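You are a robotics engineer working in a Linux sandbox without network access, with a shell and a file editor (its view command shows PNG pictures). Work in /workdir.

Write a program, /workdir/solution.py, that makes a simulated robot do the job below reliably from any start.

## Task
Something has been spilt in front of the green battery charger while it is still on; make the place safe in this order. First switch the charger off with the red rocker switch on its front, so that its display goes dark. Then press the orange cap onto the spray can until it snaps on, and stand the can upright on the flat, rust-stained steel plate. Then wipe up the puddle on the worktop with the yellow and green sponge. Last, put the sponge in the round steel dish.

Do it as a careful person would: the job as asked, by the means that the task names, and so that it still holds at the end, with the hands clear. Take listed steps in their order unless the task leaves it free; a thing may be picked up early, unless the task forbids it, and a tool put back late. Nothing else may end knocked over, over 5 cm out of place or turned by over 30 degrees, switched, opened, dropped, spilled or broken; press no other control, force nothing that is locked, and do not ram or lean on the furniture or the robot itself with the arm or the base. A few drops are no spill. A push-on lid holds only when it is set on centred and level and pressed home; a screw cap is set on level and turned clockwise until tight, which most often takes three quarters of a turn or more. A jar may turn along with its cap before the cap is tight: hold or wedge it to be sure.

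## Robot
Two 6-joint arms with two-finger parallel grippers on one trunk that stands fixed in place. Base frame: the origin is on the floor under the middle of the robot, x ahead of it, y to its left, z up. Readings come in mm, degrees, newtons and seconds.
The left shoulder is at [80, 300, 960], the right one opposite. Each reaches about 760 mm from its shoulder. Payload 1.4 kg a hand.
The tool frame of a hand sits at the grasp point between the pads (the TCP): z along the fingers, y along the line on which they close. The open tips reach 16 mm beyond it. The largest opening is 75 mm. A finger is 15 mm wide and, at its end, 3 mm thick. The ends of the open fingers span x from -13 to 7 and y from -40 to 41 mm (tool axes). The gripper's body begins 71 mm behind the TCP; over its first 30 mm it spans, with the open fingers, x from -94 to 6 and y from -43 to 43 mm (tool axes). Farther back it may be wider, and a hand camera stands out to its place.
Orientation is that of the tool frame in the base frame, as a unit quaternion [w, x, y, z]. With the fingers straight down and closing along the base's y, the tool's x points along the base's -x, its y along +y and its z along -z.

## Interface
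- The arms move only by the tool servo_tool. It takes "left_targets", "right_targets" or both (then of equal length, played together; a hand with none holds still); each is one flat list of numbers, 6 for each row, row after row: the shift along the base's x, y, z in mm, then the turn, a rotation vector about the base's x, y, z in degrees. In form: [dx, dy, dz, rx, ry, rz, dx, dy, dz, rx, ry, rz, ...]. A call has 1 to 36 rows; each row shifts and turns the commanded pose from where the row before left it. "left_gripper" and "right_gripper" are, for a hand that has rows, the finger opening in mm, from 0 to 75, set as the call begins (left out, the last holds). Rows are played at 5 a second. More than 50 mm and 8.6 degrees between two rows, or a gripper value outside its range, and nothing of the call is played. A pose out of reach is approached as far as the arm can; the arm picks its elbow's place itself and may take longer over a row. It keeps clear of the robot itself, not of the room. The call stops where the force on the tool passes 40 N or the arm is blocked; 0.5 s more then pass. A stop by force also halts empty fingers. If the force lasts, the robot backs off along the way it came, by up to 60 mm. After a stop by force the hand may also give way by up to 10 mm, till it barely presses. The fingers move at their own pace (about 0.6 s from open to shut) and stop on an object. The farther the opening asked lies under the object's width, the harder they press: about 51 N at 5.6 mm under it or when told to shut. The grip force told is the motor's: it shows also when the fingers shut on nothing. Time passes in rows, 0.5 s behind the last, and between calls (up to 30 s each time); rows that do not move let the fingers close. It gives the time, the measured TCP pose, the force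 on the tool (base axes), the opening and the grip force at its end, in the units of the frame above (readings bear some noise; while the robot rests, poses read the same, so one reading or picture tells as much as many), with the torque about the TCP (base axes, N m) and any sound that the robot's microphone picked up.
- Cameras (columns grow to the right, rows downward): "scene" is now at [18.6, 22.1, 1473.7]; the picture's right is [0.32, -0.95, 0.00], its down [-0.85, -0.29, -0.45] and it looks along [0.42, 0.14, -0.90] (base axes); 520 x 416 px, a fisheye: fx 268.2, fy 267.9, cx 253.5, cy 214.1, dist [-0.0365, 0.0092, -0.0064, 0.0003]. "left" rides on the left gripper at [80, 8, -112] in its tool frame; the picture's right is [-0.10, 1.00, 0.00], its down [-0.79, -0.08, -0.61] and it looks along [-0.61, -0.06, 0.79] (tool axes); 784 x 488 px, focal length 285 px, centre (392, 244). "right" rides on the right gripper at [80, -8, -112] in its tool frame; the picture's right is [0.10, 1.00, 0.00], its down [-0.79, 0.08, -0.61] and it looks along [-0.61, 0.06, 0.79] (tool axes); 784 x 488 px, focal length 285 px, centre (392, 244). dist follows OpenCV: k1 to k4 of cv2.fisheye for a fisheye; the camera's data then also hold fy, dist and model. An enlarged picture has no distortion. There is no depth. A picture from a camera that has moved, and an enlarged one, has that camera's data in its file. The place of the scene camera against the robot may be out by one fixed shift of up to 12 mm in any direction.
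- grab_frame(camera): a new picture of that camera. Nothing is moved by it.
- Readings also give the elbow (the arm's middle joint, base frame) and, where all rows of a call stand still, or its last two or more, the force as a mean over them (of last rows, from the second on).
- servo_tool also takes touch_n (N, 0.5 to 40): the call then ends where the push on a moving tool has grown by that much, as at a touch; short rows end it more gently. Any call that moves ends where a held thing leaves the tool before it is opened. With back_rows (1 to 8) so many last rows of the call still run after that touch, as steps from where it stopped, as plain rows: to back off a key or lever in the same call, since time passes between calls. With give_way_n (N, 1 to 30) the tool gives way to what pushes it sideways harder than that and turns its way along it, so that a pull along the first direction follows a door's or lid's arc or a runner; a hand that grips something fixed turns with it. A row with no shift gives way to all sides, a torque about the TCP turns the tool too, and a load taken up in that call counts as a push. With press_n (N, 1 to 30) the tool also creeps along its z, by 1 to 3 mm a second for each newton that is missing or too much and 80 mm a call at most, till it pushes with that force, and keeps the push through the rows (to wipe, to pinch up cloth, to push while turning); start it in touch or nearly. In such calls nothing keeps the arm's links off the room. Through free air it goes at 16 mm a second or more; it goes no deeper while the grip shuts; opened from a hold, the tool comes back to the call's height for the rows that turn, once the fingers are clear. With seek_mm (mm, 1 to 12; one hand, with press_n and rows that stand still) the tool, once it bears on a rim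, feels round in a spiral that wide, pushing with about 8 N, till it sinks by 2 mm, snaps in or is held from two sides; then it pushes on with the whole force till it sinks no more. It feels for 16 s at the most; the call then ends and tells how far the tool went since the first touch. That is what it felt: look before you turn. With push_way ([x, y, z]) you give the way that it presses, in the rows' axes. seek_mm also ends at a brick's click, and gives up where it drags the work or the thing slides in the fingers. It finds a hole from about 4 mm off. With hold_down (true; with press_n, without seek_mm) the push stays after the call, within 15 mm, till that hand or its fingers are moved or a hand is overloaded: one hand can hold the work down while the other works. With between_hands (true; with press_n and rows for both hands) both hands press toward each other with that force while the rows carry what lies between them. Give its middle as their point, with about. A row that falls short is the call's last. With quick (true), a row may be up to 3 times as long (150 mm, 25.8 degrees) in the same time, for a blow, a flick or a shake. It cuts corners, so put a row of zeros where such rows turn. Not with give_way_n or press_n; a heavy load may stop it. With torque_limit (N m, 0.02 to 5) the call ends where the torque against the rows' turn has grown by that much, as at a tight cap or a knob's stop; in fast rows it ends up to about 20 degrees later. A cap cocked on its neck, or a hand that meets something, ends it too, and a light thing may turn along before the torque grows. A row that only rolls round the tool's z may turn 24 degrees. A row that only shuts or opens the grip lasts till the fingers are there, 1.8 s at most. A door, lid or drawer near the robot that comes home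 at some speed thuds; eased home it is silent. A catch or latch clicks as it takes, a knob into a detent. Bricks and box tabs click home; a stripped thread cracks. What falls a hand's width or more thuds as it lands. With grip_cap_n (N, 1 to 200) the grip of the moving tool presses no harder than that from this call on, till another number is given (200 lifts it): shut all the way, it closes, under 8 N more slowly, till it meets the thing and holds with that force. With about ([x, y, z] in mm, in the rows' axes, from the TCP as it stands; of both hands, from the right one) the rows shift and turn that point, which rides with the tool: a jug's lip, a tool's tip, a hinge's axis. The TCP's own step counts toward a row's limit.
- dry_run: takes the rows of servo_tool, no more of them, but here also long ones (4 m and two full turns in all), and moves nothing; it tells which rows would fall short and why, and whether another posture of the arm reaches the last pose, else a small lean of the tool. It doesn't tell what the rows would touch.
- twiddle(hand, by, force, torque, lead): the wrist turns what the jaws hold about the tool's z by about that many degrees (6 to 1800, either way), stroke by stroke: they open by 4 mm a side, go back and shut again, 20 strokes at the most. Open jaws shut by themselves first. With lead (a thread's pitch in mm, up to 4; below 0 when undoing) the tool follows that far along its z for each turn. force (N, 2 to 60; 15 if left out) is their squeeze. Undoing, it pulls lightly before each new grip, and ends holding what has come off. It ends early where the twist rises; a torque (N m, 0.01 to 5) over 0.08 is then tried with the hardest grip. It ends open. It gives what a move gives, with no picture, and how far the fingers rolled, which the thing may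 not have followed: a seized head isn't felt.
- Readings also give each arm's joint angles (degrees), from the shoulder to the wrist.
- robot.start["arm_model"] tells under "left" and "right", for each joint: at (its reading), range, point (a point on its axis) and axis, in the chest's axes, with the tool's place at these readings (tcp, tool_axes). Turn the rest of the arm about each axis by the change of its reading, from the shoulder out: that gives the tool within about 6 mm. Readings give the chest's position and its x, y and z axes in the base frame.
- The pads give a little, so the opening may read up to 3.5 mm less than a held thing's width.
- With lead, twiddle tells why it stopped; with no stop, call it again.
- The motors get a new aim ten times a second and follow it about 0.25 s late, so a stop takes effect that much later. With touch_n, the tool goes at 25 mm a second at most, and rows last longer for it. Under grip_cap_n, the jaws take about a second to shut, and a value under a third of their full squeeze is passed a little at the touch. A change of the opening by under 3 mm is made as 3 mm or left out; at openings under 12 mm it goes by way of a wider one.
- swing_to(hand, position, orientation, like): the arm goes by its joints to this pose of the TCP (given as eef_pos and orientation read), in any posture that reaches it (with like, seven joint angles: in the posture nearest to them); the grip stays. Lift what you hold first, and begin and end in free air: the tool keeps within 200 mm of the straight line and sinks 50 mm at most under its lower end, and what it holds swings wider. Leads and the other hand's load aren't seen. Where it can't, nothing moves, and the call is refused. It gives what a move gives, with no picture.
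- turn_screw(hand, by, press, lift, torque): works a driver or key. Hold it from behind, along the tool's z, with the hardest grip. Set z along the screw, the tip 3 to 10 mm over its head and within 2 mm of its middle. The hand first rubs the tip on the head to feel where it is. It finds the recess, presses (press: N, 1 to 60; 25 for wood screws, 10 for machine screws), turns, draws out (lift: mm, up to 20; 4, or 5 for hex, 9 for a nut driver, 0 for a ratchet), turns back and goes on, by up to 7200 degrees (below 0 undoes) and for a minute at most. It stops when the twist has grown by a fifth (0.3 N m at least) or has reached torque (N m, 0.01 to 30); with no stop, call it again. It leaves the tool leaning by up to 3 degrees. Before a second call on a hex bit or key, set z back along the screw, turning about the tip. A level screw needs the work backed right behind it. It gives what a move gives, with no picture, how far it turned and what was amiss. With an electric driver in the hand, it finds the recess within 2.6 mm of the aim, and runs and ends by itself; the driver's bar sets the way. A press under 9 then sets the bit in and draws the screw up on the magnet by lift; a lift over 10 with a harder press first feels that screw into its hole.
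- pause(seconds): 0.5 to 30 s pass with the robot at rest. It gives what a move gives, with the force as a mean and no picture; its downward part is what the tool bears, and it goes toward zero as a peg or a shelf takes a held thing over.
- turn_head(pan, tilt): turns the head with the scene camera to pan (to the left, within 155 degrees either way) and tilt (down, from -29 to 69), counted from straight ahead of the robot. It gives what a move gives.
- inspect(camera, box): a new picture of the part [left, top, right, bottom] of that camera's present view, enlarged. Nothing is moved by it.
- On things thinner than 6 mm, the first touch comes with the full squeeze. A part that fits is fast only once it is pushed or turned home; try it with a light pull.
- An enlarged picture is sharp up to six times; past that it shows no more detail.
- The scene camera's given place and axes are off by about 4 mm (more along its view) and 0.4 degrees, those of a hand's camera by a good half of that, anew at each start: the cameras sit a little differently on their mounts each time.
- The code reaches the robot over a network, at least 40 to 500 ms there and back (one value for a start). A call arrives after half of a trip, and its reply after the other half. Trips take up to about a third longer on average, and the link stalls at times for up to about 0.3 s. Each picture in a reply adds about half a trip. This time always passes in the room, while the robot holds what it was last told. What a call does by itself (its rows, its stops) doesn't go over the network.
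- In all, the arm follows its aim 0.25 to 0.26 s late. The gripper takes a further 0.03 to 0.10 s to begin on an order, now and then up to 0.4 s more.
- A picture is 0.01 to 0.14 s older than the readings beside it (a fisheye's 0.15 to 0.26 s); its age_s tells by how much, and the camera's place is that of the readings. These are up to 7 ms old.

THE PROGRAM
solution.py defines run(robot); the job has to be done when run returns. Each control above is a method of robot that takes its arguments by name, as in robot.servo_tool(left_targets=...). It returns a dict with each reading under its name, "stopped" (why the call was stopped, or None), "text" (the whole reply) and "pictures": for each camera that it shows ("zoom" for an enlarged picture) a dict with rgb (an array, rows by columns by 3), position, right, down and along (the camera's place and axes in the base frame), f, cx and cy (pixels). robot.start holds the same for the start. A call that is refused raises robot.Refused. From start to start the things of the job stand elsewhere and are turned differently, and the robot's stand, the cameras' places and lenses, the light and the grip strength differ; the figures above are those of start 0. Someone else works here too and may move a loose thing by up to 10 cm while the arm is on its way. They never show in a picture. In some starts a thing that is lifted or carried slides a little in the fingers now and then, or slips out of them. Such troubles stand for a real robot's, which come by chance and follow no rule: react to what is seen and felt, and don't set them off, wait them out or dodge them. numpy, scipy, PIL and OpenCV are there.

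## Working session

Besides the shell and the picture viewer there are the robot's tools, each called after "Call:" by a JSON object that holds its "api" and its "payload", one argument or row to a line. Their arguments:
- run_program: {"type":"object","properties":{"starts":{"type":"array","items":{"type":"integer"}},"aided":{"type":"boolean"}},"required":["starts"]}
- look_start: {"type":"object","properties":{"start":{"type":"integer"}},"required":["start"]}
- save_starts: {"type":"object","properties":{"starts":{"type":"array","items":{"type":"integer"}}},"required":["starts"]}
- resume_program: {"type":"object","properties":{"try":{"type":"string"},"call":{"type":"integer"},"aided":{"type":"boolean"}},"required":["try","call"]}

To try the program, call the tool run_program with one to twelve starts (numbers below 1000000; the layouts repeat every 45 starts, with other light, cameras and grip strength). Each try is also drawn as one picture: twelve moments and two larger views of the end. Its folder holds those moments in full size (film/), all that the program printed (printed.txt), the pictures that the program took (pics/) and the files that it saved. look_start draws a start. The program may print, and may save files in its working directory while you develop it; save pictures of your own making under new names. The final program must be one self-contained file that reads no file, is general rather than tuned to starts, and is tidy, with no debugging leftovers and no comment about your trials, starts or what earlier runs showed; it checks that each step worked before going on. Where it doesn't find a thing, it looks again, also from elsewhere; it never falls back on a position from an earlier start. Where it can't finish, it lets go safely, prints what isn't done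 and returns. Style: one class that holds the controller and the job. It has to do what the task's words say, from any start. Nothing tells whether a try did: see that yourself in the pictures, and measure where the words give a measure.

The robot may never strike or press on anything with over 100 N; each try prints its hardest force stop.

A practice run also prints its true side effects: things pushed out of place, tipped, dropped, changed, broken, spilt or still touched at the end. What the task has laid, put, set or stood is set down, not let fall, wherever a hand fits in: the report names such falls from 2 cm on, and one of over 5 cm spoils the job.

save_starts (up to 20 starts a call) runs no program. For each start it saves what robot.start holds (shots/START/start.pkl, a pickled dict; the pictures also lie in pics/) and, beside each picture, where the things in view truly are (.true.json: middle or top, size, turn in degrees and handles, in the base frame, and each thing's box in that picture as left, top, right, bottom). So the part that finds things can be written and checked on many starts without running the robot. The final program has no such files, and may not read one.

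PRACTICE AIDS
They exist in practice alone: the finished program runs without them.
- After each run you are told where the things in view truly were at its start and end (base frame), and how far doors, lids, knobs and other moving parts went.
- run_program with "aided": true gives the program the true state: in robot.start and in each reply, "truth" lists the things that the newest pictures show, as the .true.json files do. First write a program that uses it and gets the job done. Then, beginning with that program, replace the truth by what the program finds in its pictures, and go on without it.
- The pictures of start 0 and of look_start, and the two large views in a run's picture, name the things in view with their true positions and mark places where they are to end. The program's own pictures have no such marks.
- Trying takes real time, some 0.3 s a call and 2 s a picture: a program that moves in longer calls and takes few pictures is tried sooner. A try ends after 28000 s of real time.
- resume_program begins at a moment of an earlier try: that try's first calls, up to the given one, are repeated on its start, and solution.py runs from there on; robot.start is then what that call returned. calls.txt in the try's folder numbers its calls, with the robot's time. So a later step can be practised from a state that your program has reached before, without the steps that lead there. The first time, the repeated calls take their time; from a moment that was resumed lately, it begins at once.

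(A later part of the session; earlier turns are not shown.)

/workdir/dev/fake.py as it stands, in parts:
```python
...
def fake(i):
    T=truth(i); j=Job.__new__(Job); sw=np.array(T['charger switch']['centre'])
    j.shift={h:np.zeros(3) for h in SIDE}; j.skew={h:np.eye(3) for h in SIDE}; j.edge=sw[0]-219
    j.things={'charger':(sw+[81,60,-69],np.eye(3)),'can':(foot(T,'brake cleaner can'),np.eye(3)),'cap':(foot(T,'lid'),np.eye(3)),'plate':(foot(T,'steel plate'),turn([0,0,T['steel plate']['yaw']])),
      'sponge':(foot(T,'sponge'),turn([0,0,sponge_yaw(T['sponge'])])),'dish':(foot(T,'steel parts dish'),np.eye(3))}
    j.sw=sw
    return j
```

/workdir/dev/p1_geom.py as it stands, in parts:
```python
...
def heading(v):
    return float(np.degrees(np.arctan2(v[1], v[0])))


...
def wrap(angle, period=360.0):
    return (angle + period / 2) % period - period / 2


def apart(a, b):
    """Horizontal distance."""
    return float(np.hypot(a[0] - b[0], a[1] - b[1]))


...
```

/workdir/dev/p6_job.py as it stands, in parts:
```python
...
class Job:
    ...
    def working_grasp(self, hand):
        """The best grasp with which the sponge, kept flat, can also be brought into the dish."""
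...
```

```bash
cd /workdir; cat dev/dbg.py dev/e4.py dev/e5.py dev/e6.py dev/lib.py dev/fake.py dev/an7.py dev/an8.py dev/an10.py dev/an11.py; cat mont.py; ls runs
```

```text
import pickle, time
np.set_printoptions(precision=1, suppress=True, linewidth=200)
_fit = fit
LOG = []
FITS = []
def fit(pic, outline, place, axes, shifts, slack):
    out = _fit(pic, outline, place, axes, shifts, slack)
    FITS.append((outline, place, axes, out))
    return out
def say(*a):
    LOG.append(' '.join(str(x) for x in a))
class Dbg(Job):
    count = 0
    ncall = 0
    def servo(self, hand, rows, **o):
        try: super().servo(hand, rows, **o)
        finally:
            p, a = self.pose(hand); w = np.sum(rows, 0); e = step_between(self.aim[hand], aim_for(hand, *self.reading(hand), self.force[hand], self.senses[hand]))
            say(f"t{self.now['time']:.0f} {hand[0]} n{len(rows)} {w[:3]} -> {p} lag {e} op{self.opening(hand)} g{self.now[hand+'_grip_force']}", self.now['stopped'] or '', self.now.get('heard', ''), *[l for l in self.now['text'].split('\n') if not l.startswith(('left', 'right', 'chest', 'time', 'head', 'heard', 'stop'))])
    def measure(self, pic, name, place, axes, *a, **k):
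        try:
            return super().measure(pic, name, place, axes, *a, **k)
        finally:
            ol, p0, a0, (p, ax, sh) = FITS[-1]
            im = pic['rgb'][..., ::-1].copy()
            for P, N, c in ol(pic, p, ax):
                for u in project(pic, P): cv2.circle(im, (int(u[0]*16), int(u[1]*16)), 14, (0, 255, 0), -1, cv2.LINE_AA, 4)
            Dbg.count += 1
            cv2.imwrite(f'fit{Dbg.count:02d}_{name}.jpg', im[::-1, ::-1])
            pickle.dump(({k: v for k, v in pic.items() if k in ('rgb','position','right','down','along','f','cx','cy')}, name, place, axes, a, k), open(f'fit{Dbg.count:02d}_{name}.pkl', 'wb'))
            say(f'  fit{Dbg.count:02d} {name} d {p-place} rot {turn_between(axes,ax)} share {sh:.2f} dist {np.linalg.norm(p-pic["position"]):.0f}')
    def register(self, hand, *a, **k):
        super().register(hand, *a, **k)
        say('  shift', self.shift[hand], 'skew', turn_between(np.eye(3), self.skew[hand]))
    def survey(self, *a, **k):
        try: return super().survey(*a, **k)
        finally: say('survey', self.edge, *[f'{n} {p[:2]} {heading(ax[:,0]):.0f}' for n, (p, ax) in self.things.items()])
    def mark(self, tag):
        say('MARK', tag, self.now['time'])
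        pickle.dump({k: v for k, v in vars(self).items() if k not in ('robot', 'now')}, open(f'state_{tag}.pkl', 'wb'))
    def snap(self, cam, tag, middle=None, radius=None):
        pic = self.robot.grab_frame(camera=cam)['pictures'][cam] if middle is None else self.look(cam, middle, radius)
        im = pic['rgb'][..., ::-1]
        cv2.imwrite(f'snap_{tag}.jpg', im if cam == 'scene' else im[::-1, ::-1])
        return pic
def flush():
    open('log.txt', 'w').write('\n'.join(LOG) + '\n')
def run(robot):
    j = Dbg(robot)
    try:
        j.unfold(); j.survey('charger', 'can', 'cap')
        j.switch_off(); j.snap('left', 'after')
        j.park('left'); j.survey('charger', 'can', 'cap')
        j.fit_cap()
        j.park('left'); j.survey('capped can', 'plate')
        j.stand_can()
        j.park('left'); j.survey('capped can')
    except RuntimeError as e:
        print('ERR', e)
    finally:
        flush()
def run(robot):
    j = Dbg(robot); h = 'right'
    try:
        j.survey('sponge', 'dish')
        def wet(tag):
            pic = j.look('scene', np.array([580, -80, 910.]), 130); cv2.imwrite(f'snap_{tag}.jpg', pic['rgb'][..., ::-1])
            W = wet_points(pic, j.obstacles('worktop')); say(tag, [(len(w), w.min(0)[:2], w.max(0)[:2]) for w in W[:4]]); return W
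        W = wet('w0')
        c, m = j.working_grasp(h); say(c, m)
        j.take_sponge(h, c)
        j.move(h, j.pose(h)[0] + 30 * UP, step=10)
        j.snap(h, 'held')
        mid = W[0].mean(0); side = level(j.radial(h, mid) + 90)
        yaw = j.radial(h, mid) - heading(j.pose(h)[1][:, 2])
        for k, N in enumerate((2, 4, 4)):
            j.place_held(h, mid + 20 * UP + 75 * side, 3, yaw); yaw = 0
            p, a = j.pose(h); p = p - 20 * UP
            path = [(p + z * UP, a, np.zeros(3)) for z in (15, 10, 5, 0)] + [(p, a, -N * s * UP) for s in (.33, .66, 1)]
            path += [(p - d * side, a, -N * UP - 0.6 * N * side * min(d / 20, 1)) for d in np.arange(10, 76, 10)]
            j.follow(h, path); j.snap(h, f'mid{k}')
            path = [(p - d * side, a, -N * UP - 0.6 * N * side) for d in np.arange(80, 151, 10)]
            p = path[-1][0]
            path += [(p, a, path[-1][2] * s) for s in (.66, .33, 0)] + [(p + z * UP, a, np.zeros(3)) for z in (10, 20, 30)]
            j.follow(h, path)
            j.move(h, p + 60 * UP - 80 * side - [60, 0, 0])
            wet(f'w{k + 1}')
    except RuntimeError as e:
        print('ERR', e)
    finally:
        flush()
def run(robot):
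    global JOINT_LAG
    j = Job(robot); j.unfold(); h = 'left'; L0 = JOINT_LAG.copy()
    goal = np.array([520, 250, 1150.]), tool_axes(0, 58)
    for gain in (0, 1, 0.6):
        JOINT_LAG = L0 * gain
        rng = np.random.default_rng(1); E = []
        j.move(h, *goal)
        for k in range(14):
            here = j.pose(h)
            new = (goal[0] + rng.uniform(-1, 1, 3) * [70, 70, 25], turn(rng.uniform(-1, 1, 3) * [3, 3, 15]) @ goal[1]) if k % 2 == 0 else (here[0] + 18 * [level(30), -UP, level(0)][k // 2 % 3], here[1])
            e = []
            for _ in range(3):
                j.move(h, *new, 15); e.append(np.linalg.norm(j.pose(h)[0] - new[0]))
            E.append(e)
        E = np.array(E); print(gain, 'long', np.sqrt((E[::2] ** 2).mean(0)).round(1), E[::2, 0].max().round(1), 'short', np.sqrt((E[1::2] ** 2).mean(0)).round(1), E[1::2, 0].max().round(1), 'best', E.min(1).mean().round(1))
import sys,json,pickle,glob,os
sys.path.insert(0,'/workdir')
from mont import mont
for f in ('p0_head','p1_geom','p2_vis','p3_shapes','p4_arm','p5_find'): exec(open(f'/workdir/dev/{f}.py').read())
np.set_printoptions(precision=1,suppress=True,linewidth=170)
def truth(i): return {t['name']:t for t in json.load(open(f'/workdir/shots/{i%45}/pics/000_scene.true.json'))['things']}
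def foot(T,n): return np.r_[T[n]['centre'][:2],910.0]
def sponge_yaw(t):
    c=np.array(t['corners'])[:,:2]; e=[c[1]-c[0],c[2]-c[1]]; e.sort(key=np.linalg.norm); return heading(e[1])
def draw(im,pic,parts,col=(0,255,0)):
    for P,N,c in parts:
        for u in project(pic,P): cv2.circle(im,(int(u[0]*16),int(u[1]*16)),10,col,-1,cv2.LINE_AA,4)
def tiltv(ax): return turn_between(np.eye(3),swing(UP,ax[:,2]))[:2]
exec(open('dev/lib.py').read()); exec(open('dev/p6_job.py').read())
def fake(i):
    T=truth(i); j=Job.__new__(Job); sw=np.array(T['charger switch']['centre'])
    j.shift={h:np.zeros(3) for h in SIDE}; j.skew={h:np.eye(3) for h in SIDE}; j.edge=sw[0]-219
    j.things={'charger':(sw+[81,60,-69],np.eye(3)),'can':(foot(T,'brake cleaner can'),np.eye(3)),'cap':(foot(T,'lid'),np.eye(3)),'plate':(foot(T,'steel plate'),turn([0,0,T['steel plate']['yaw']])),
      'sponge':(foot(T,'sponge'),turn([0,0,sponge_yaw(T['sponge'])])),'dish':(foot(T,'steel parts dish'),np.eye(3))}
    j.sw=sw
    return j
exec(open('dev/lib.py').read())
def obst(T):
    sw=np.array(T['charger switch']['centre'])
    return dict(table=solid([sw[0]-219+500,0],0,size=(1000,3000)),charger=solid(sw+[81,60,0],135,size=(150,220)),handle=solid(sw+[81,60,0],174,8,(0,120)),
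      can=solid(foot(T,'brake cleaner can'),140,33),noz=solid(foot(T,'brake cleaner can'),162,18),cap=solid(foot(T,'lid'),46,33),plate=solid(foot(T,'steel plate'),12,size=(150,110),yaw=T['steel plate']['yaw']),dish=solid(foot(T,'steel parts dish'),42,75))
def ev(hand,G,pl,op,obs):
    A=np.array([tool_axes(*g) for g in G]); gs=[];rs=[]
    for f in pl:
        g,r=clearance(hand,f(A)+0*A[:,0],A,hand_spheres(hand,op),obs); gs.append(g);rs.append(r)
    return np.min(gs,0),np.min(rs,0),A
def plan(sp,y,O):
    G=grid([0,180],[-14,-7,0,7,14],np.arange(-30,60,6),[-15,-10,-5,0,5,10,15],[-18,0,18])
    A=turn(np.outer(y+G[:,0]+G[:,1],UP))@turn(np.outer(G[:,3],[1,0,0]))@turn(np.outer(-G[:,2],[0,1,0]))@np.diag([-1.,1,-1])
    P=sp+[0,0,25]+G[:,4:]*level(y)
    S=hand_spheres('right',75)
    low=np.min((S[:,:3]@A.swapaxes(1,2))[...,2]-S[:,3],1); P[:,2]=910+np.maximum(6-low,22)
    g,r=clearance('right',P,A,S,[O['dish']]); g2,r2=clearance('right',P+[0,0,45],A,S,[O['dish']])
    sc=np.minimum(np.minimum(g,np.minimum(r,r2+8)),25)-0.35*abs(G[:,3])-0.25*abs(G[:,1])-0.1*abs(G[:,4])-1.0*(P[:,2]-936).clip(0)
    k=np.argmax(sc); return f'{G[k]} z{P[k,2]-910:.0f} gap {g[k]:.0f} room {r[k]:.0f},{r2[k]:.0f} sc {sc[k]:.0f}'
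for i in (3,4,6,7,11,15,16,17,18,22,23,27,33,35,39,41,43):
    T=truth(i);O=obst(T); print(i,plan(foot(T,'sponge'),sponge_yaw(T['sponge']),O))
O['dish']=solid([0,0],1)
for x in (600,630,660,700):
    for y in (90,70,50): print(x,y,plan(np.array([x,-300,910.]),y,O))
exec(open('dev/lib.py').read())
import time
ims=[]
for d in sorted(glob.glob('runs/008_start*')):
    i=int(d.split('start')[1]); L=pickle.load(open(d+'/log.pkl','rb')); T=truth(i); sw=np.array(T['charger switch']['centre'])
    tr=dict(cap=foot(T,'lid'),can=foot(T,'brake cleaner can'),charger=sw+[81,60,-69],plate=foot(T,'steel plate'),sponge=foot(T,'sponge'),dish=foot(T,'steel parts dish'))
    pics=[develop(o['pictures']['zoom']) for t,o in L if t=='tile']
    s=f'{i} '; imgs=[p['rgb'][...,::-1].copy() for p in pics]
    for n in tr:
        s+=f'|{n}'
        for p,im in zip(pics,imgs):
            f=globals()['spot_'+n](p)
            if f: 
                s+=f' ({(f[0]-tr[n])[0]:.0f},{(f[0]-tr[n])[1]:.0f} {f[2]:.2f}'+(f' y{heading(f[1][:,0]):.0f})' if n in('charger','plate') else ')')
                if n!='dish': draw(im,p,globals()[n+'_outline'](p,*f[:2]))
    s+=f'|edge {spot_edge(pics[1])-sw[0]+219}'
    obs=[solid(tr['cap'],46,40),solid(tr['can'],162,42),solid(tr['charger'],175,12,(150,220)),solid(tr['plate'],12,15,(150,110)),solid(tr['sponge'],32,10,(94,64),sponge_yaw(T['sponge'])),solid(tr['dish'],42,84)]
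    W=wet_points(pics[1],obs); s+=' wet '+' '.join(f'{len(w)}@{(w.mean(0)-sw)[:2].round()}' for w in W[:3])
    print(s)
    if i in(9,35): ims+=imgs
mont(ims,3,'v/m1.png')
exec(open('dev/lib.py').read()); exec(open('dev/p6_job.py').read())
import time
for f in sorted(sum([glob.glob(a) for a in sys.argv[1:]],[])):
    pic,name,place,axes,a,k=pickle.load(open(f,'rb')); pic=develop(pic); span=a[0]
    s=f'{f[5:-4]} sp{span}'
    for depth,slack in ((span,3),(0,3),(0,0.3)):
        steps=np.arange(-span,span+1,2.0)
        way = unit(place + BALLS[name][0] * axes[:, 2] - pic["position"]); across = unit(np.cross(pic["down"], way))
        sh=grid(steps,steps,np.arange(-(depth//6)*6,depth+1,6))@np.array([across, np.cross(way, across), way])
        t=time.time();p,ax,share=fit(pic,OUTLINES[name],place,axes,sh,(20,20,20,slack,slack,slack))
        h=120*('can' in name)
        s+=f' | {p+h*ax[:,2]-place-h*axes[:,2]} {turn_between(axes,ax)[:2]} {share:.2f} {time.time()-t:.1f}s'
    print(s.replace('  ',' '))
exec(open('dev/fake.py').read())
o=[]
for i in range(45):
    j=fake(i); c,m=j.working_grasp('right'); o.append(f"{i}: {c.astype(int)} {m:.0f}")
print('; '.join(o).replace('  ',' '))
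import cv2,numpy as np,sys
def mont(files,cols,out,scale=1.0,crop=None):
    ims=[]
    for f in files:
        im=cv2.imread(f) if isinstance(f,str) else f
        if crop: im=im[crop[1]:crop[3],crop[0]:crop[2]]
        if scale!=1: im=cv2.resize(im,None,fx=scale,fy=scale,interpolation=cv2.INTER_CUBIC if scale>1 else cv2.INTER_AREA)
        ims.append(im)
    H=max(i.shape[0] for i in ims);W=max(i.shape[1] for i in ims)
    rows=(len(ims)+cols-1)//cols
    M=np.zeros((rows*H,cols*W,3),np.uint8)
    for k,im in enumerate(ims):
        M[k//cols*H:k//cols*H+im.shape[0],k%cols*W:k%cols*W+im.shape[1]]=im
    cv2.imwrite(out,M)
if __name__=='__main__':
    mont(sys.argv[4:],int(sys.argv[2]),sys.argv[1],float(sys.argv[3]))
002_start1
005_start0
006_start0
007_start0
007_start2
007_start6
008_start10
008_start17
008_start22
008_start27
008_start28
008_start33
008_start35
008_start39
008_start5
008_start9
009_start0
010_start0
011_start0
012_start0
013_start0
014_start0
015_start0
016_start0
017_start0
018_start1
018_start12
018_start30
019_start30
```

View /workdir/start0/pics/000_scene.png

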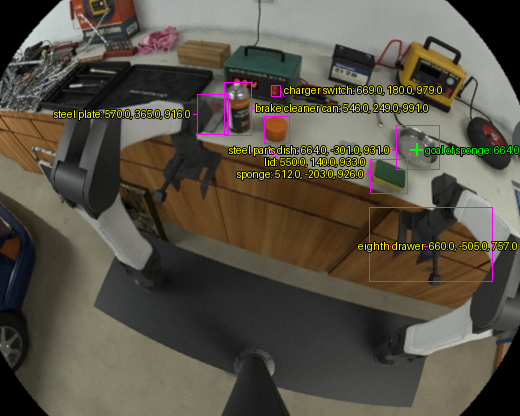

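```bash
cd /workdir; ls runs/013_start0 | head -70; cat runs/013_start0/log.txt | cut -c1-190
```

```text
calls.txt
film
film.png
fit01_rocker.jpg
fit01_rocker.pkl
fit02_rocker.jpg
fit02_rocker.pkl
fit03_cap.jpg
fit03_cap.pkl
fit04_cap.jpg
fit04_cap.pkl
fit05_cap.jpg
fit05_cap.pkl
fit06_cap.jpg
fit06_cap.pkl
fit07_cap.jpg
fit07_cap.pkl
fit08_can.jpg
fit08_can.pkl
fit09_cap.jpg
fit09_cap.pkl
fit10_can.jpg
fit10_can.pkl
fit11_cap.jpg
fit11_cap.pkl
fit12_can.jpg
fit12_can.pkl
fit13_cap.jpg
fit13_cap.pkl
fit14_can.jpg
fit14_can.pkl
fit15_capped can.jpg
fit15_capped can.pkl
fit16_capped can.jpg
fit16_capped can.pkl
fit17_capped can.jpg
fit17_capped can.pkl
fit18_capped can.jpg
fit18_capped can.pkl
fit19_capped can.jpg
fit19_capped can.pkl
log.txt
pics
printed.txt
snap_after.jpg
solution.py
t2 l n5 [-55.8   0.5 115.2] -> [249.7 299.9 996.2] lag [-0.3 -0.1 -3.8  0.1  0.6 -0.1] op74.9 g0.0  
t4 l n10 [-10. 220. 110.] -> [ 238.   517.2 1105.9] lag [-2.  -2.8 -4.1 -0.6  0.8 -0.4] op74.9 g0.0  
t6 r n5 [-56.4   0.3 115.8] -> [ 249.7 -300.3  996.6] lag [-0.3 -0.3 -3.4  0.2  0.5  0. ] op74.9 g0.1  
t8 r n10 [ -10. -220.  110.] -> [ 238.2 -517.9 1105.2] lag [-1.8  2.1 -4.8  0.6  1.   0.4] op74.9 g0.1  
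survey 460.0 cap [549.2 135.4] -0 sponge [ 511.6 -207.3] 87 charger [748.  235.1] -1 can [545.5 244.5] 0 plate [572.7 362.4] -0 dish [ 664.5 -307. ] 0
t15 l n5 [0. 0. 0.] -> [ 238.9  519.  1108.2] lag [-1.1 -1.  -1.8 -0.4  0.1 -0.3] op0.0 g38.0  
t19 l n18 [ 311.5 -404.5  -79.7] -> [ 550.2  118.2 1033.1] lag [-1.3  2.7  2.8 -0.7 -0.4  0.4] op0.0 g38.2  
  fit01 rocker d [ 9.   5.9 -2.8] rot [ 0.1 -1.5  0.3] share 1.00 dist 272
  shift [-9.  -5.9  2.8] skew [0. 0. 0.]
t21 l n5 [ 56.7  32.  -28.2] -> [ 595.4  142.9 1008.7] lag [-3.7  1.3  3.8 -0.2  0.   0.2] op0.0 g38.5  
t22 l n1 [ 3.7 -1.3 -3.8] -> [ 598.8  141.  1004.7] lag [-4.1  0.6  3.7 -0.2  0.  -0. ] op0.0 g38.7  
  fit02 rocker d [1.3 3.1 0.8] rot [ 0.6 -1.4  0.6] share 1.00 dist 206
  shift [-10.3  -9.    2. ] skew [0. 0. 0.]
t24 l n4 [ 31.3  30.8 -20.7] -> [628.8 168.5 983.3] lag [-4.   0.5  3.8  0.   0.1 -0.1] op0.0 g38.6  
t24 l n1 [ 4.  -0.5 -3.8] -> [633.4 166.6 980.3] lag [-3.4 -1.   4.6 -0.1 -0.2 -0.3] op0.0 g38.6  
t25 l n1 [-0.6  1.4 -0.8] -> [634.7 167.3 981.2] lag [-1.6 -1.7  6.2 -0.3 -0.8 -0.3] op0.0 g38.7  
t26 l n1 [-1.9  0.7 -1.7] -> [634.2 167.6 980.9] lag [-0.2 -2.1  7.6 -0.5 -1.2 -0.3] op0.0 g38.7  
t27 l n1 [-1.4  0.4 -1.4] -> [632.7 168.5 979. ] lag [-0.3 -1.6  7.1 -0.3 -0.8 -0.4] op0.0 g38.3  
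t33 l n28 [19.  -0.4 -0. ] -> [647.9 166.4 963. ] lag [-4.1 -3.3 -8.9  0.2  1.6 -0.8] op0.0 g37.5  click
t34 l n1 [-21.1   1.8  16.5] -> [632.2 172.3 982.6] lag [ 1.3  0.8 -5.8 -0.   0.6 -0.4] op0.0 g38.6  
t36 l n3 [-63.6 -47.3  33.3] -> [ 569.4  124.1 1016.2] lag [ 2.1 -0.1 -5.6 -0.   0.3 -0.3] op0.0 g37.8  
t37 l n4 [ 2.1 -0.1 88.2] -> [ 569.4  125.2 1115.2] lag [ 0.   1.1  5.2 -0.4 -0.6 -0. ] op0.0 g38.4  
t42 l n18 [-329.4  395.9    0. ] -> [ 239.5  518.5 1108.2] lag [-0.5 -1.5 -1.8 -0.1 -0.4 -0. ] op0.0 g38.4  
survey 460.0 cap [549.2 135.4] -0 sponge [ 511.6 -207.3] 87 charger [748.3 235.1] -1 can [545.5 244.5] 0 plate [572.7 362.4] -0 dish [ 664.5 -307. ] 0
t48 l n5 [0. 0. 0.] -> [ 239.9  519.2 1108.8] lag [-0.1 -0.8 -1.2 -0.  -0.3  0. ] op74.9 g0.1  
t51 l n16 [ 220.5 -400.2 -136. ] -> [457.9 122.5 973.1] lag [-2.6  2.8 -0.9  0.2  0.3  0.3] op74.9 g0.0  
  fit03 cap d [-7.8 -1.2 -0.5] rot [ 2.2  1.9 -0.6] share 0.97 dist 224
  shift [-4.5 -5.3  0.2] skew [-2.2 -1.9  0. ]
t53 l n4 [ 35.6   3.7 -27.2] -> [498.4 126.7 945.2] lag [-3.5 -0.4  0.2 -0.  -0.3  0.1] op74.9 g0.1  
t54 l n1 [ 3.5  0.4 -0.2] -> [503.1 126.9 946.6] lag [-2.2 -0.6  1.8 -0.3 -0.7 -0. ] op74.9 g0.0  
  fit04 cap d [ 1.   3.7 -0.9] rot [-0.1  0.1 -0.2] share 0.83 dist 184
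  shift [-5.5 -9.1  1. ] skew [-2.1 -1.9 -0. ]
t56 l n5 [44.8 11.7 -6.6] -> [546.  133.9 941.6] lag [-3.2 -1.5  2.6 -0.2 -0.4 -0.1] op74.9 g0.0  
t56 l n1 [ 3.2  1.5 -2.6] -> [549.2 135.2 938. ] lag [-3.1 -1.7  1.6 -0.1 -0.5 -0.1] op74.9 g0.1  
  fit05 cap d [ 1.4  1.2 -0.1] rot [-0.2 -0.4  0. ] share 0.91 dist 137
  shift [ -6.6 -10.4   1.1] skew [-1.9 -1.6  0. ]
t58 l n1 [1.1 1.5 0.9] -> [549.4 135.6 938.8] lag [-2.9 -1.5  1.4  0.2 -0.2 -0. ] op74.9 g0.0  
t59 l n5 [0. 0. 0.] -> [550.  136.3 939. ] lag [-2.3 -0.8  1.6 -0.  -0.3 -0. ] op63.7 g50.8  
t60 l n3 [ 0.  0. 25.] -> [549.8 136.8 951.7] lag [ -2.5  -0.3 -10.7   0.5   0.8  -0. ] op63.7 g51.0  
  fit06 cap d [-0.6  3.2  0.3] rot [-0.   0.   0.5] share 0.78 dist 135
t63 l n9 [ -2.3  -0.8 158.6] -> [ 548.   136.  1124.5] lag [-2.  -0.3  3.5 -0.5 -0.9 -0.2] op63.7 g50.7  
t65 l n6 [ -4.4 108.2   0. ] -> [ 546.8  241.8 1115.8] lag [ 1.2 -2.7 -5.2 -0.1  0.4 -0. ] op63.7 g51.1  
  fit07 cap d [-2.4  0.3 -1.5] rot [0.3 2.7 0.6] share 0.93 dist 133
  fit08 can d [ 6.4 -2.3  3.6] rot [-0.3 -3.4 -0.2] share 0.58 dist 230
  shift [-0.9 -9.3 -2.6] skew [-1.6  1.9  0.1]
t66 l n3 [-5.4 -1.2 -3.8] -> [ 546.6  243.6 1108.8] lag [ 0.8 -0.9 -4.8 -0.2  1.  -0. ] op63.7 g50.9  
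t67 l n1 [ 0.5 -1.9 -0.5] -> [ 546.9  242.  1108.8] lag [ 0.6 -0.6 -4.3 -0.3  0.9 -0. ] op63.7 g50.7  
  fit09 cap d [ 2.1 -1.2  0.9] rot [-0.4 -1.9  0.4] share 0.78 dist 135
  fit10 can d [-1.4 -1.7 -1.5] rot [ 0.3  1.  -0.4] share 0.99 dist 217
  shift [-2.8 -6.5 -1. ] skew [-1.9  0.9  0. ]
t69 l n3 [  1.  -2. -27.] -> [ 544.8  243.5 1093.5] lag [-0.6  0.1  5.8 -0.6 -0.7 -0. ] op63.7 g50.9  
t70 l n1 [  1.2  -0.7 -10.1] -> [ 545.7  242.6 1082.4] lag [-0.9 -0.1  4.7 -0.5 -0.7  0. ] op63.7 g50.4  
  fit11 cap d [-2.2  1.  -0.9] rot [-0.   0.3  0. ] share 0.58 dist 133
  fit12 can d [-1.3  0.  -1.5] rot [0.  0.9 0.1] share 0.98 dist 201
  shift [-4.2 -6.5  0.5] skew [-1.9  0.   0. ]
t71 l n1 [ 3.7 -0.8 -5.5] -> [ 546.4  242.1 1075.1] lag [-2.5  0.2  1.4 -0.3 -0.3  0.1] op63.7 g51.3  
t72 l n1 [ 1.6 -0.3  3.3] -> [ 546.9  242.2 1074.8] lag [-3.6  0.6 -2.2 -0.2  0.1 -0.1] op63.7 g51.1  
t72 l n1 [ 1.1 -0.4  3.6] -> [ 548.9  240.4 1080.5] lag [-2.7 -0.8 -0.  -0.1 -0.  -0.4] op63.7 g51.4  
t73 l n1 [-0.9  1.4 -2.1] -> [ 548.9  242.  1080.2] lag [-1.8 -0.6  1.8 -0.  -0.2 -0.2] op63.7 g50.7  
t74 l n1 [-0.9 -0.2 -1.8] -> [ 548.9  241.7 1079.3] lag [-0.9 -0.6  2.7  0.1 -0.4 -0.2] op63.7 g51.3  
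t75 l n1 [-0.9  0.1 -0.9] -> [ 548.5  242.7 1077.2] lag [-0.4  0.3  1.5 -0.1 -0.3 -0. ] op63.7 g50.7  
t80 l n24 [ 0.   0.  -3.8] -> [ 547.4  241.3 1068.5] lag [-1.5 -1.1 -3.4  0.2  0.6  0.1] op63.7 g51.4  snap
  fit13 cap d [ 0.4 -0.7  0.8] rot [0.6 1.2 0.2] share 0.90 dist 133
  fit14 can d [-2.  -1.   0.3] rot [-0.1  0.1  0. ] share 0.96 dist 190
  shift [-2.4 -5.8  0.1] skew [-1.8 -0.   0. ]
t83 l n5 [0. 0. 0.] -> [ 549.1  242.8 1068.2] lag [-1.6 -0.3 -3.3  0.1  0.6 -0.1] op74.6 g0.0  
t84 l n6 [-91.3   7.7  -3.3] -> [ 462.9  249.9 1070.3] lag [ 3.4 -1.   2.1  0.  -0.7 -0.1] op74.6 g0.1  
t88 l n12 [-219.5  269.1   41.8] -> [ 240.3  518.  1108.1] lag [ 0.3 -2.  -1.9  0.1 -0.4 -0.3] op74.6 g0.0  
survey 460.0 sponge [ 511.6 -207.3] 87 charger [748. 235.] -1 capped can [542.2 242.2] -0 plate [572.8 362.4] -0 dish [ 664.5 -307. ] 0
t93 l n5 [0. 0. 0.] -> [ 240.1  518.2 1108.4] lag [ 0.1 -1.8 -1.6  0.2 -0.4 -0.1] op74.6 g0.0  
t96 l n12 [ 202.6 -269.1  -86. ] -> [ 438.5  251.2 1020.8] lag [-4.1  0.3 -3.2  0.1  0.5  0.6] op74.6 g0.0  
  fit15 capped can d [ 4.  -2.5 -1.5] rot [-0.4 -1.9 -0.1] share 0.89 dist 270
  shift [-2.7 -4.1  5.1] skew [-1.4  1.8  0. ]
t98 l n4 [48.1 -5.9 -5. ] -> [ 486.3  245.2 1021.9] lag [-4.1 -1.5 -2.1  0.   0.5  0. ] op74.6 g0.1  
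t98 l n1 [4.1 1.5 2.1] -> [ 489.8  245.  1024.5] lag [-4.7 -3.1 -1.5  0.1  0.3  0. ] op74.6 g0.0  
  fit16 capped can d [6.8 5.2 3.9] rot [ 0.4 -3.4  0.1] share 0.70 dist 223
  shift [-2.9 -8.5  4.5] skew [-1.8  5.2  0.1]
t100 l n6 [47.9 -1.6 -1.4] -> [ 537.7  238.2 1022.3] lag [-4.5 -3.9 -1.7 -0.1  0.3 -0. ] op74.6 g0.0  
t101 l n1 [4.5 3.9 1.7] -> [ 543.9  243.1 1026.4] lag [-2.9 -3.   0.8 -0.3  0.   0.2] op74.6 g0.1  
t102 l n1 [-1.7 -1.  -2.4] -> [ 544.5  243.1 1027. ] lag [-0.6 -2.   3.8 -0.  -0.5  0.2] op74.6 g0.0  
t103 l n1 [-2.3 -1.  -3. ] -> [ 542.7  242.7 1023. ] lag [-0.1 -1.5  2.8  0.3 -0.6  0.2] op74.6 g0.0  
  fit17 capped can d [0.1 1.2 5.1] rot [ 0.2  1.3 -0. ] share 0.70 dist 173
  shift [-5.4 -9.3 -0.6] skew [-2.   4.   0.1]
t104 l n1 [2.1 0.3 6.1] -> [ 540.9  241.  1022.4] lag [-1.5 -2.7  1.2  0.2 -0.7 -0. ] op74.6 g0.1  
t105 l n1 [1.4 1.2 1.6] -> [ 542.8  241.7 1024.3] lag [-1.  -3.1  1.5  0.1 -0.9 -0.1] op74.6 g0.0  
t106 l n5 [0. 0. 0.] -> [ 542.6  241.4 1024.4] lag [-1.2 -3.4  1.6  0.1 -0.6 -0.2] op65.0 g50.9  
t108 l n4 [ 8.4 -0.8 21.8] -> [ 543.2  241.1 1025.4] lag [-0.6 -3.8  2.6 -0.1 -0.7 -0.4] op65.0 g51.2  
t110 l n5 [-1.3  0.4 25. ] -> [ 540.7  242.1 1037.7] lag [ -2.1  -3.1 -10.7   0.    1.   -0.4] op65.0 g50.6  
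t111 l n3 [ 1.5 -0.7 13.3] -> [ 542.1  241.9 1045.6] lag [ -2.4  -2.6 -15.8   0.2   2.   -0.3] op65.0 g51.1  
t112 l n1 [ 0.3 -0.5  5.1] -> [ 542.6  241.7 1050.4] lag [ 0.   0.3 -0.1 -0.   0.2  0.2] op65.0 g50.8  
  fit18 capped can d [5.5 2.1 1.6] rot [ 0.2 -2.1 -0. ] share 0.77 dist 180
t114 l n11 [ 29.6 120.1  -1.1] -> [ 572.   358.7 1060.9] lag [-0.7 -1.1 12.7  0.5 -2.  -0.1] op65.0 g51.4  
t116 l n2 [  0.7   1.1 -12.7] -> [ 572.2  359.3 1049.4] lag [-0.9 -1.5 13.1  0.4 -1.8  0.3] op65.0 g50.7  
  fit19 capped can d [11.6 -2.   0.8] rot [0.2 2.1 0. ] share 0.79 dist 188
t117 l n2 [-15.1   2.8 -10.6] -> [ 562.8  362.9 1038.9] lag [ 5.1 -0.7 13.8  0.2 -2.2  0. ] op65.0 g50.7  
t118 l n1 [-6.  -0.9 -0.6] -> [ 557.8  362.7 1038.9] lag [ 6.1 -0.  14.2  0.2 -2.3  0.1] op65.0 g50.8  
t123 l n25 [ -7.9  -1.1 -27.6] -> [ 557.4  362.3 1037.5] lag [-0.4 -0.4  3.6  0.3 -0.7 -0.1] op65.0 g51.0  
t125 l n5 [0. 0. 0.] -> [ 556.3  362.3 1036.4] lag [-1.5 -0.4  2.5  0.2 -0.2 -0. ] op74.9 g0.0  
t128 l n9 [-100.6  -13.6    2.5] -> [ 457.1  349.3 1039.6] lag [-0.1  0.2  3.2  0.  -0.4 -0. ] op74.9 g0.1  
t130 l n10 [-217.1  170.9   73.6] -> [ 236.9  521.3 1110. ] lag [-3.1  1.3 -0.   0.2  0.2  0.5] op74.9 g0.0  
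survey 460.0 sponge [ 511.6 -207.3] 87 charger [748.6 235.1] -1 capped can [573.3 368.9] 0 dish [ 664.5 -307. ] 0
```

```bash
cd /workdir; python3 dev/an11.py; cat runs/017_start0/log.txt | cut -c1-200 | tail -32
```

```text
0: [180 52  0  0] 23; 1: [180 52  0  0] 23; 2: [180 52  0  0] 23; 3: [172 52  0 -14] -13; 4: [-8 52 0 14] 4; 5: [180 52  0  0] 23; 6: [-8 44 0 14] -19; 7: [188 40  0 -14] 12; 8: [180 52  0  0] 23; 9: [180 52  0  0] 23; 10: [180 52  0  0] 23; 11: [172 42  0  0] -15; 12: [ 0 52 0 14] 22; 13: [180 52  0  0] 23; 14: [180 52  0  0] 23; 15: [180 54  0 14] 18; 16: [172 54  0 14] 16; 17: [-8 52 0 14] 13; 18: [172 44  0  0] -15; 19: [180 52  0  0] 23; 20: [180 52  0  0] 23; 21: [180 54  0 14] 18; 22: [188 52  0 -14] -6; 23: [188 52  0 -14] 11; 24: [180 52  0  0] 23; 25: [180 52  0  0] 23; 26: [180 52  0  0] 23; 27: [188 54  0 14] -7; 28: [172 52  0 14] 16; 29: [180 52  0  0] 23; 30: [180 52  0  0] 23; 31: [180 52  0  0] 23; 32: [180 52  0  0] 23; 33: [180 40  0 -14] 4; 34: [180 52  0  0] 23; 35: [-8 40 0 14] -10; 36: [180 52  0  0] 23; 37: [180 52  0  0] 23; 38: [180 52  0  0] 23; 39: [172 52  0  0] 21; 40: [188 54  0 14] 16; 41: [-8 52 0 14] -10; 42: [180 54  0 14] 18; 43: [188 54  0 14] 16; 44: [180 54  0 14] 18
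w0 [(1380, array([ 552. , -119.5]), array([609. , -50.5]))]
[ 0. 52.  0.  0.] 21.946739860441248
t139 r n5 [0. 0. 0.] -> [ 238.7 -519.1 1108.3] lag [0.  0.  0.1 0.  0.  0. ] op74.9 g0.1  
t144 r n20 [270.8 276.4 -98.4] -> [ 498.2 -255.3 1016.4] lag [-11.3 -12.6   6.6  -0.   -0.5  -5.6] op74.9 g0.1  
  fit01 sponge d [-0.7  3.7 -0.6] rot [ 0.1  1.7 -1.5] share 0.99 dist 221
  shift [-2.4 -3.4  0.3] skew [-0.1 -1.7  0. ]
t146 r n5 [ 15.1  43.6 -52.5] -> [ 511.7 -215.2  964.9] lag [ 0.8 -0.1  0.7  0.1 -0.   0.5] op74.9 g0.1  
  fit02 sponge d [-1.3 -0.1 -0.8] rot [-0.4  0.1 -0.1] share 0.87 dist 157
  shift [-1.2 -3.7  1.1] skew [ 0.2 -1.8 -0. ]
t148 r n5 [ -0.5   8.1 -32.9] -> [ 513.4 -207.7  930.5] lag [ 1.8 -0.4 -1.6  0.5  0.   0.9] op74.9 g0.1  
t149 r n1 [-1.8  0.4  1.6] -> [ 511.4 -206.4  926.6] lag [ 1.6  0.4 -7.1  0.8  0.8  0.8] op74.9 g0.1  
t149 r n1 [ 0.2 -0.9  5.5] -> [ 511.3 -207.3  930.9] lag [ 1.3  0.4 -8.3  0.6  0.9  0.6] op74.9 g0.0  
t151 r n5 [0. 0. 0.] -> [ 511.8 -206.6  934.8] lag [0. 0. 0. 0. 0. 0.] op40.8 g6.3 stopped in row 2 (right hand): the held thing left the tool; the commanded pose is now the measured one 
t152 r n4 [ 0.  0. 30.] -> [ 511.3 -207.   962.1] lag [-0.5 -0.4 -2.7  0.   0.3 -0.2] op41.1 g7.5  
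t157 r n22 [ 41.6 192.7 -10. ] -> [552.9 -14.9 958.4] lag [-0.5 -1.   3.6  0.2 -0.3  0.1] op41.1 g7.4  
t158 r n1 [ 0.5  1.  -3.6] -> [553.2 -14.6 953.6] lag [-0.7 -1.7  2.4  0.1 -0.4  0. ] op41.1 g7.2  
t162 r n14 [ 21.3 -77.5 -33.8] -> [580.5 -75.9 932.2] lag [ 0.1  3.1 -1.5  0.3  0.1 -0.1] op41.1 g7.9  
t165 r n14 [ 36.2 -62.4  46.2] -> [ 609.4 -152.2  951.2] lag [ -2.1   0.6 -12.4  -0.1   1.2  -0.2] op41.1 g7.6  
t166 r n3 [-28.9 -73.7  30. ] -> [ 585.4 -225.6  990.7] lag [ 2.8  0.9 -2.9 -0.2  0.3 -0.3] op41.1 g7.7  
w1 []
t171 r n19 [-29.2 212.6 -38.8] -> [550.4 -16.6 956.3] lag [-3.  -2.7  1.5 -0.2  0.1  0. ] op41.1 g7.4  
t172 r n1 [ 3.   2.7 -1.5] -> [553.9 -14.2 955.3] lag [-2.5 -3.   2.  -0.2  0.2  0.1] op41.1 g7.5  
t176 r n14 [ 13.7 -90.2 -49.7] -> [581.2 -78.7 929.6] lag [-0.  -0.  -5.2 -0.3  0.7 -0.5] op41.1 g8.7  
t179 r n14 [ 42.1 -51.   61.7] -> [ 610.7 -153.   953.5] lag [ -1.5  -0.6 -11.8  -0.3   1.1  -0.3] op41.1 g7.2  
t180 r n3 [-28.9 -73.7  30. ] -> [ 585.1 -225.3  991.8] lag [ 1.8  0.8 -3.5  0.  -0.1 -0.3] op41.1 g8.2  
w2 []
t185 r n19 [-29.9 212.2 -40.5] -> [550.8 -16.5 957. ] lag [-2.6 -2.6  2.2  0.   0.1  0.1] op41.1 g7.7  
t186 r n1 [ 2.6  2.6 -2.2] -> [553.8 -14.5 955.6] lag [-2.2 -3.2  3.   0.1  0.2  0.2] op41.1 g7.7  
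t190 r n14 [ 14.  -90.4 -48.7] -> [579.5 -80.8 929.6] lag [-1.7 -1.8 -5.4 -0.2  0.7 -0.4] op41.1 g8.3  
t193 r n14 [ 42.1 -51.1  61.7] -> [ 609.5 -153.3  954.9] lag [ -2.6  -0.6 -10.7  -0.2   1.1  -0.3] op41.1 g8.0  
t194 r n3 [-28.9 -73.7  30. ] -> [ 585.1 -227.2  991.9] lag [ 1.9 -0.8 -3.7 -0.  -0.  -0.3] op41.1 g7.5  
w3 []
```

```bash
cd /workdir; cat > dev/an13.py <<'E'
exec(open('dev/fake.py').read())
for i in range(45):
    j=fake(i); c,m=j.working_grasp('right'); s=j.things['sponge']; d=j.things['dish'][0]; pud=j.sw+[-88,-258,0]
    print(i, 'sp',s[0][:2].round(),'yaw',round(wrap(heading(s[1][:,0]),180)),'edge',round(s[0][0]-j.edge),'dish',(d-s[0])[:2].round(),round(apart(d,s[0])),'pud',(pud-s[0])[:2].round(),'dish-pud',round(apart(d,pud)),'m',round(m))
E
python3 dev/an13.py | sed 's/  */ /g'; python3 mont.py v/m1.png 3 0.5 runs/013_start0/snap_after.jpg runs/013_start0/fit08_can.jpg runs/013_start0/fit12_can.jpg "runs/013_start0/fit16_capped can.jpg" "runs/013_start0/fit17_capped can.jpg" "runs/013_start0/fit19_capped can.jpg"
```

```text
0 sp [ 512. -203.] yaw 86 edge 62 dish [152. -98.] 181 pud [ 69. 125.] dish-pud 238 m 23
1 sp [ 510. -319.] yaw 56 edge 60 dish [150. 39.] 155 pud [ 71. 241.] dish-pud 217 m 23
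2 sp [ 565. -226.] yaw 4 edge 65 dish [ 77. -137.] 157 pud [ 66. 148.] dish-pud 285 m 23
3 sp [ 546. -320.] yaw 86 edge 46 dish [141. 27.] 144 pud [ 85. 242.] dish-pud 222 m -13
4 sp [ 519. -225.] yaw -83 edge 69 dish [162. -80.] 181 pud [ 62. 147.] dish-pud 248 m 4
5 sp [ 505. -207.] yaw -25 edge 55 dish [ 160. -171.] 234 pud [ 76. 129.] dish-pud 312 m 23
6 sp [ 574. -253.] yaw -90 edge 124 dish [ 2. -157.] 157 pud [ 7. 125.] dish-pud 282 m -19
7 sp [ 458. -275.] yaw -88 edge 58 dish [ 67. -142.] 157 pud [ 73. 147.] dish-pud 289 m 12
8 sp [ 505. -228.] yaw 4 edge 55 dish [ 89. -129.] 157 pud [ 76. 150.] dish-pud 279 m 23
9 sp [ 566. -275.] yaw 68 edge 116 dish [ 68. -165.] 178 pud [ 15. 147.] dish-pud 316 m 23
10 sp [ 540. -207.] yaw -55 edge 140 dish [ 7. -154.] 154 pud [ -9. 129.] dish-pud 283 m 23
11 sp [ 606. -261.] yaw 75 edge 156 dish [ 6. -163.] 163 pud [-25. 133.] dish-pud 298 m -15
12 sp [ 506. -172.] yaw -89 edge 56 dish [159. -97.] 186 pud [ 75. 144.] dish-pud 255 m 22
13 sp [ 493. -257.] yaw 77 edge 43 dish [162. -69.] 176 pud [ 88. 179.] dish-pud 259 m 23
14 sp [ 528. -247.] yaw -4 edge 78 dish [ 106. -169.] 199 pud [ 53. 119.] dish-pud 293 m 23
15 sp [ 575. -263.] yaw 71 edge 75 dish [136. -54.] 146 pud [ 56. 185.] dish-pud 252 m 18
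16 sp [ 578. -299.] yaw 70 edge 78 dish [137. -57.] 148 pud [ 53. 171.] dish-pud 243 m 16
17 sp [ 533. -204.] yaw -85 edge 83 dish [134. -69.] 151 pud [ 48. 176.] dish-pud 260 m 13
18 sp [ 584. -261.] yaw 84 edge 184 dish [ -12. -152.] 152 pud [-53. 133.] dish-pud 288 m -15
19 sp [ 535. -265.] yaw 69 edge 85 dish [ 86. -163.] 184 pud [ 46. 137.] dish-pud 303 m 23
20 sp [ 518. -276.] yaw 21 edge 68 dish [142. -4.] 142 pud [ 63. 198.] dish-pud 217 m 23
21 sp [ 555. -202.] yaw 69 edge 55 dish [ 155. -138.] 208 pud [ 76. 124.] dish-pud 274 m 18
22 sp [ 582. -204.] yaw -69 edge 182 dish [ -55. -156.] 165 pud [-51. 126.] dish-pud 282 m -6
23 sp [ 515. -325.] yaw -90 edge 65 dish [145. 45.] 152 pud [ 66. 247.] dish-pud 217 m 11
24 sp [ 517. -231.] yaw 70 edge 67 dish [143. -49.] 151 pud [ 64. 153.] dish-pud 217 m 23
25 sp [ 460. -276.] yaw 36 edge 60 dish [150. -4.] 150 pud [ 71. 198.] dish-pud 217 m 23
26 sp [ 533. -220.] yaw -11 edge 133 dish [ 73. -137.] 155 pud [ -2. 142.] dish-pud 289 m 23
27 sp [ 695. -236.] yaw -41 edge 195 dish [ -20. -154.] 155 pud [-64. 158.] dish-pud 315 m -7
28 sp [ 636. -168.] yaw 1 edge 186 dish [ -23. -143.] 145 pud [-55. 140.] dish-pud 285 m 16
29 sp [ 505. -302.] yaw 23 edge 55 dish [155. 22.] 157 pud [ 76. 224.] dish-pud 217 m 23
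30 sp [ 519. -221.] yaw 7 edge 69 dish [141. -59.] 153 pud [ 62. 143.] dish-pud 217 m 23
31 sp [ 530. -220.] yaw 0 edge 80 dish [ 85. -143.] 166 pud [ 51. 142.] dish-pud 287 m 23
32 sp [ 611. -200.] yaw 6 edge 161 dish [ 14. -203.] 203 pud [-30. 122.] dish-pud 328 m 23
33 sp [ 485. -329.] yaw -85 edge 85 dish [125. 49.] 134 pud [ 46. 251.] dish-pud 217 m 4
34 sp [ 502. -238.] yaw 12 edge 52 dish [ 148. -119.] 190 pud [ 79. 160.] dish-pud 287 m 23
35 sp [ 544. -125.] yaw -82 edge 44 dish [ 46. -156.] 163 pud [87. 97.] dish-pud 256 m -10
36 sp [ 462. -217.] yaw -23 edge 62 dish [148. -63.] 161 pud [ 69. 139.] dish-pud 217 m 23
37 sp [ 570. -177.] yaw 0 edge 120 dish [ 78. -182.] 198 pud [11. 99.] dish-pud 289 m 23
38 sp [ 503. -195.] yaw -10 edge 53 dish [ 136. -182.] 227 pud [ 78. 117.] dish-pud 305 m 23
39 sp [ 473. -359.] yaw 77 edge 73 dish [137. 29.] 140 pud [ 58. 231.] dish-pud 217 m 21
40 sp [ 570. -209.] yaw -58 edge 70 dish [ 141. -145.] 202 pud [ 61. 181.] dish-pud 336 m 16
41 sp [ 571. -195.] yaw -86 edge 71 dish [ 115. -152.] 191 pud [ 60. 117.] dish-pud 275 m -10
42 sp [ 566. -246.] yaw 71 edge 66 dish [144. -34.] 148 pud [ 65. 168.] dish-pud 217 m 18
43 sp [ 545. -323.] yaw -82 edge 45 dish [169. 19.] 170 pud [ 86. 245.] dish-pud 241 m 16
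44 sp [ 551. -305.] yaw -55 edge 51 dish [159. 25.] 161 pud [ 80. 227.] dish-pud 217 m 18
```

View /workdir/v/m1.png

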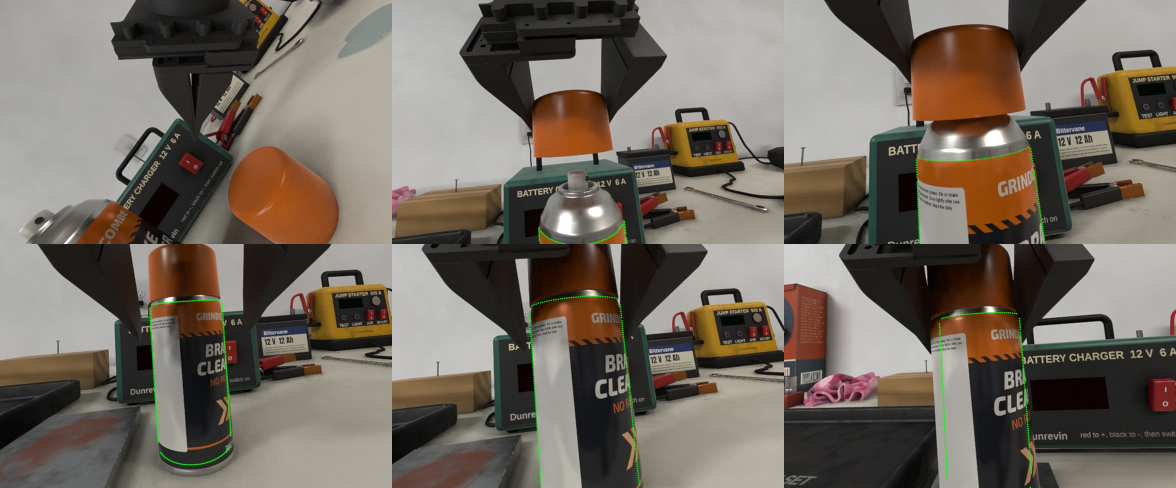

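```bash
cd /workdir; python3 dev/an10.py 'runs/013_start0/fit*can.pkl' 'runs/012_start0/fit*can.pkl' | cut -c1-200; python3 mont.py v/m1.png 2 0.9 "runs/013_start0/fit15_capped can.jpg" "runs/013_start0/fit16_capped can.jpg"
```

```text
013_start0/fit08_can sp30 | [-0.9 -1.6 3.4] [-0.3 -3.5] 0.60 0.3s | [-0.8 -1.6 3.4] [-0.3 -3.4] 0.60 0.0s | [-0.6 -1.6 1.4] [ 0.2 -0.2] 0.61 0.0s
013_start0/fit10_can sp10 | [ 0.6 -2.3 -1.5] [0.3 1. ] 1.00 0.0s | [ 0.6 -2.3 -1.5] [0.3 1. ] 1.00 0.0s | [ 0.5 -2.3 -1. ] [0.1 0.1] 0.99 0.0s
013_start0/fit12_can sp6 | [ 0.6 0. -1.5] [-0.  0.9] 1.00 0.0s | [ 0.6 0. -1.5] [-0.  0.9] 1.00 0.0s | [ 0.3 0.1 -1.1] [-0.1 0.2] 1.00 0.0s
013_start0/fit14_can sp6 | [-1.9 -0.8 0.3] [-0.1 0. ] 0.98 0.0s | [-1.9 -0.8 0.3] [-0.1 0. ] 0.98 0.0s | [-1.9 -0.8 0.3] [-0.1 0. ] 0.98 0.0s
013_start0/fit15_capped can sp36 | [ 2.3 -1.6 -2. ] [-0.5 -0.6] 0.81 0.2s | [ 2.3 -1.6 -2. ] [-0.5 -0.6] 0.81 0.0s | [ 3.3 -1.8 -2.2] [-0.3 -0.1] 0.93 0.0s
013_start0/fit16_capped can sp10 | [4.1 4.2 1.6] [0.3 1.7] 0.95 0.0s | [4.1 4.2 1.6] [0.3 1.7] 0.95 0.0s | [1.6 4.5 2.1] [0.1 0.1] 0.68 0.0s
013_start0/fit17_capped can sp6 | [4.1 0.9 6.6] [ 0.4 -1.1] 0.38 0.0s | [3.6 0.9 3.6] [-0.1 4.7] 0.53 0.0s | [-1.1 0.5 4.9] [0.2 0.1] 0.32 0.0s
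013_start0/fit18_capped can sp14 | [12.7 3.  0.8] [-0.3 2.4] 0.55 0.0s | [ 0.9 1.7 -0.7] [-0.3 2.1] 0.47 0.0s | [-0.2 1.6 0.1] [-0.1 0.1] 0.42 0.0s
013_start0/fit19_capped can sp14 | [ 5.  1.9 -0.4] [-0.7 2.3] 0.51 0.0s | [-0.8 -0.1 0.1] [0.1 0.3] 0.32 0.0s | [-0.8 -0.1 0.3] [0.2 0. ] 0.32 0.0s
```

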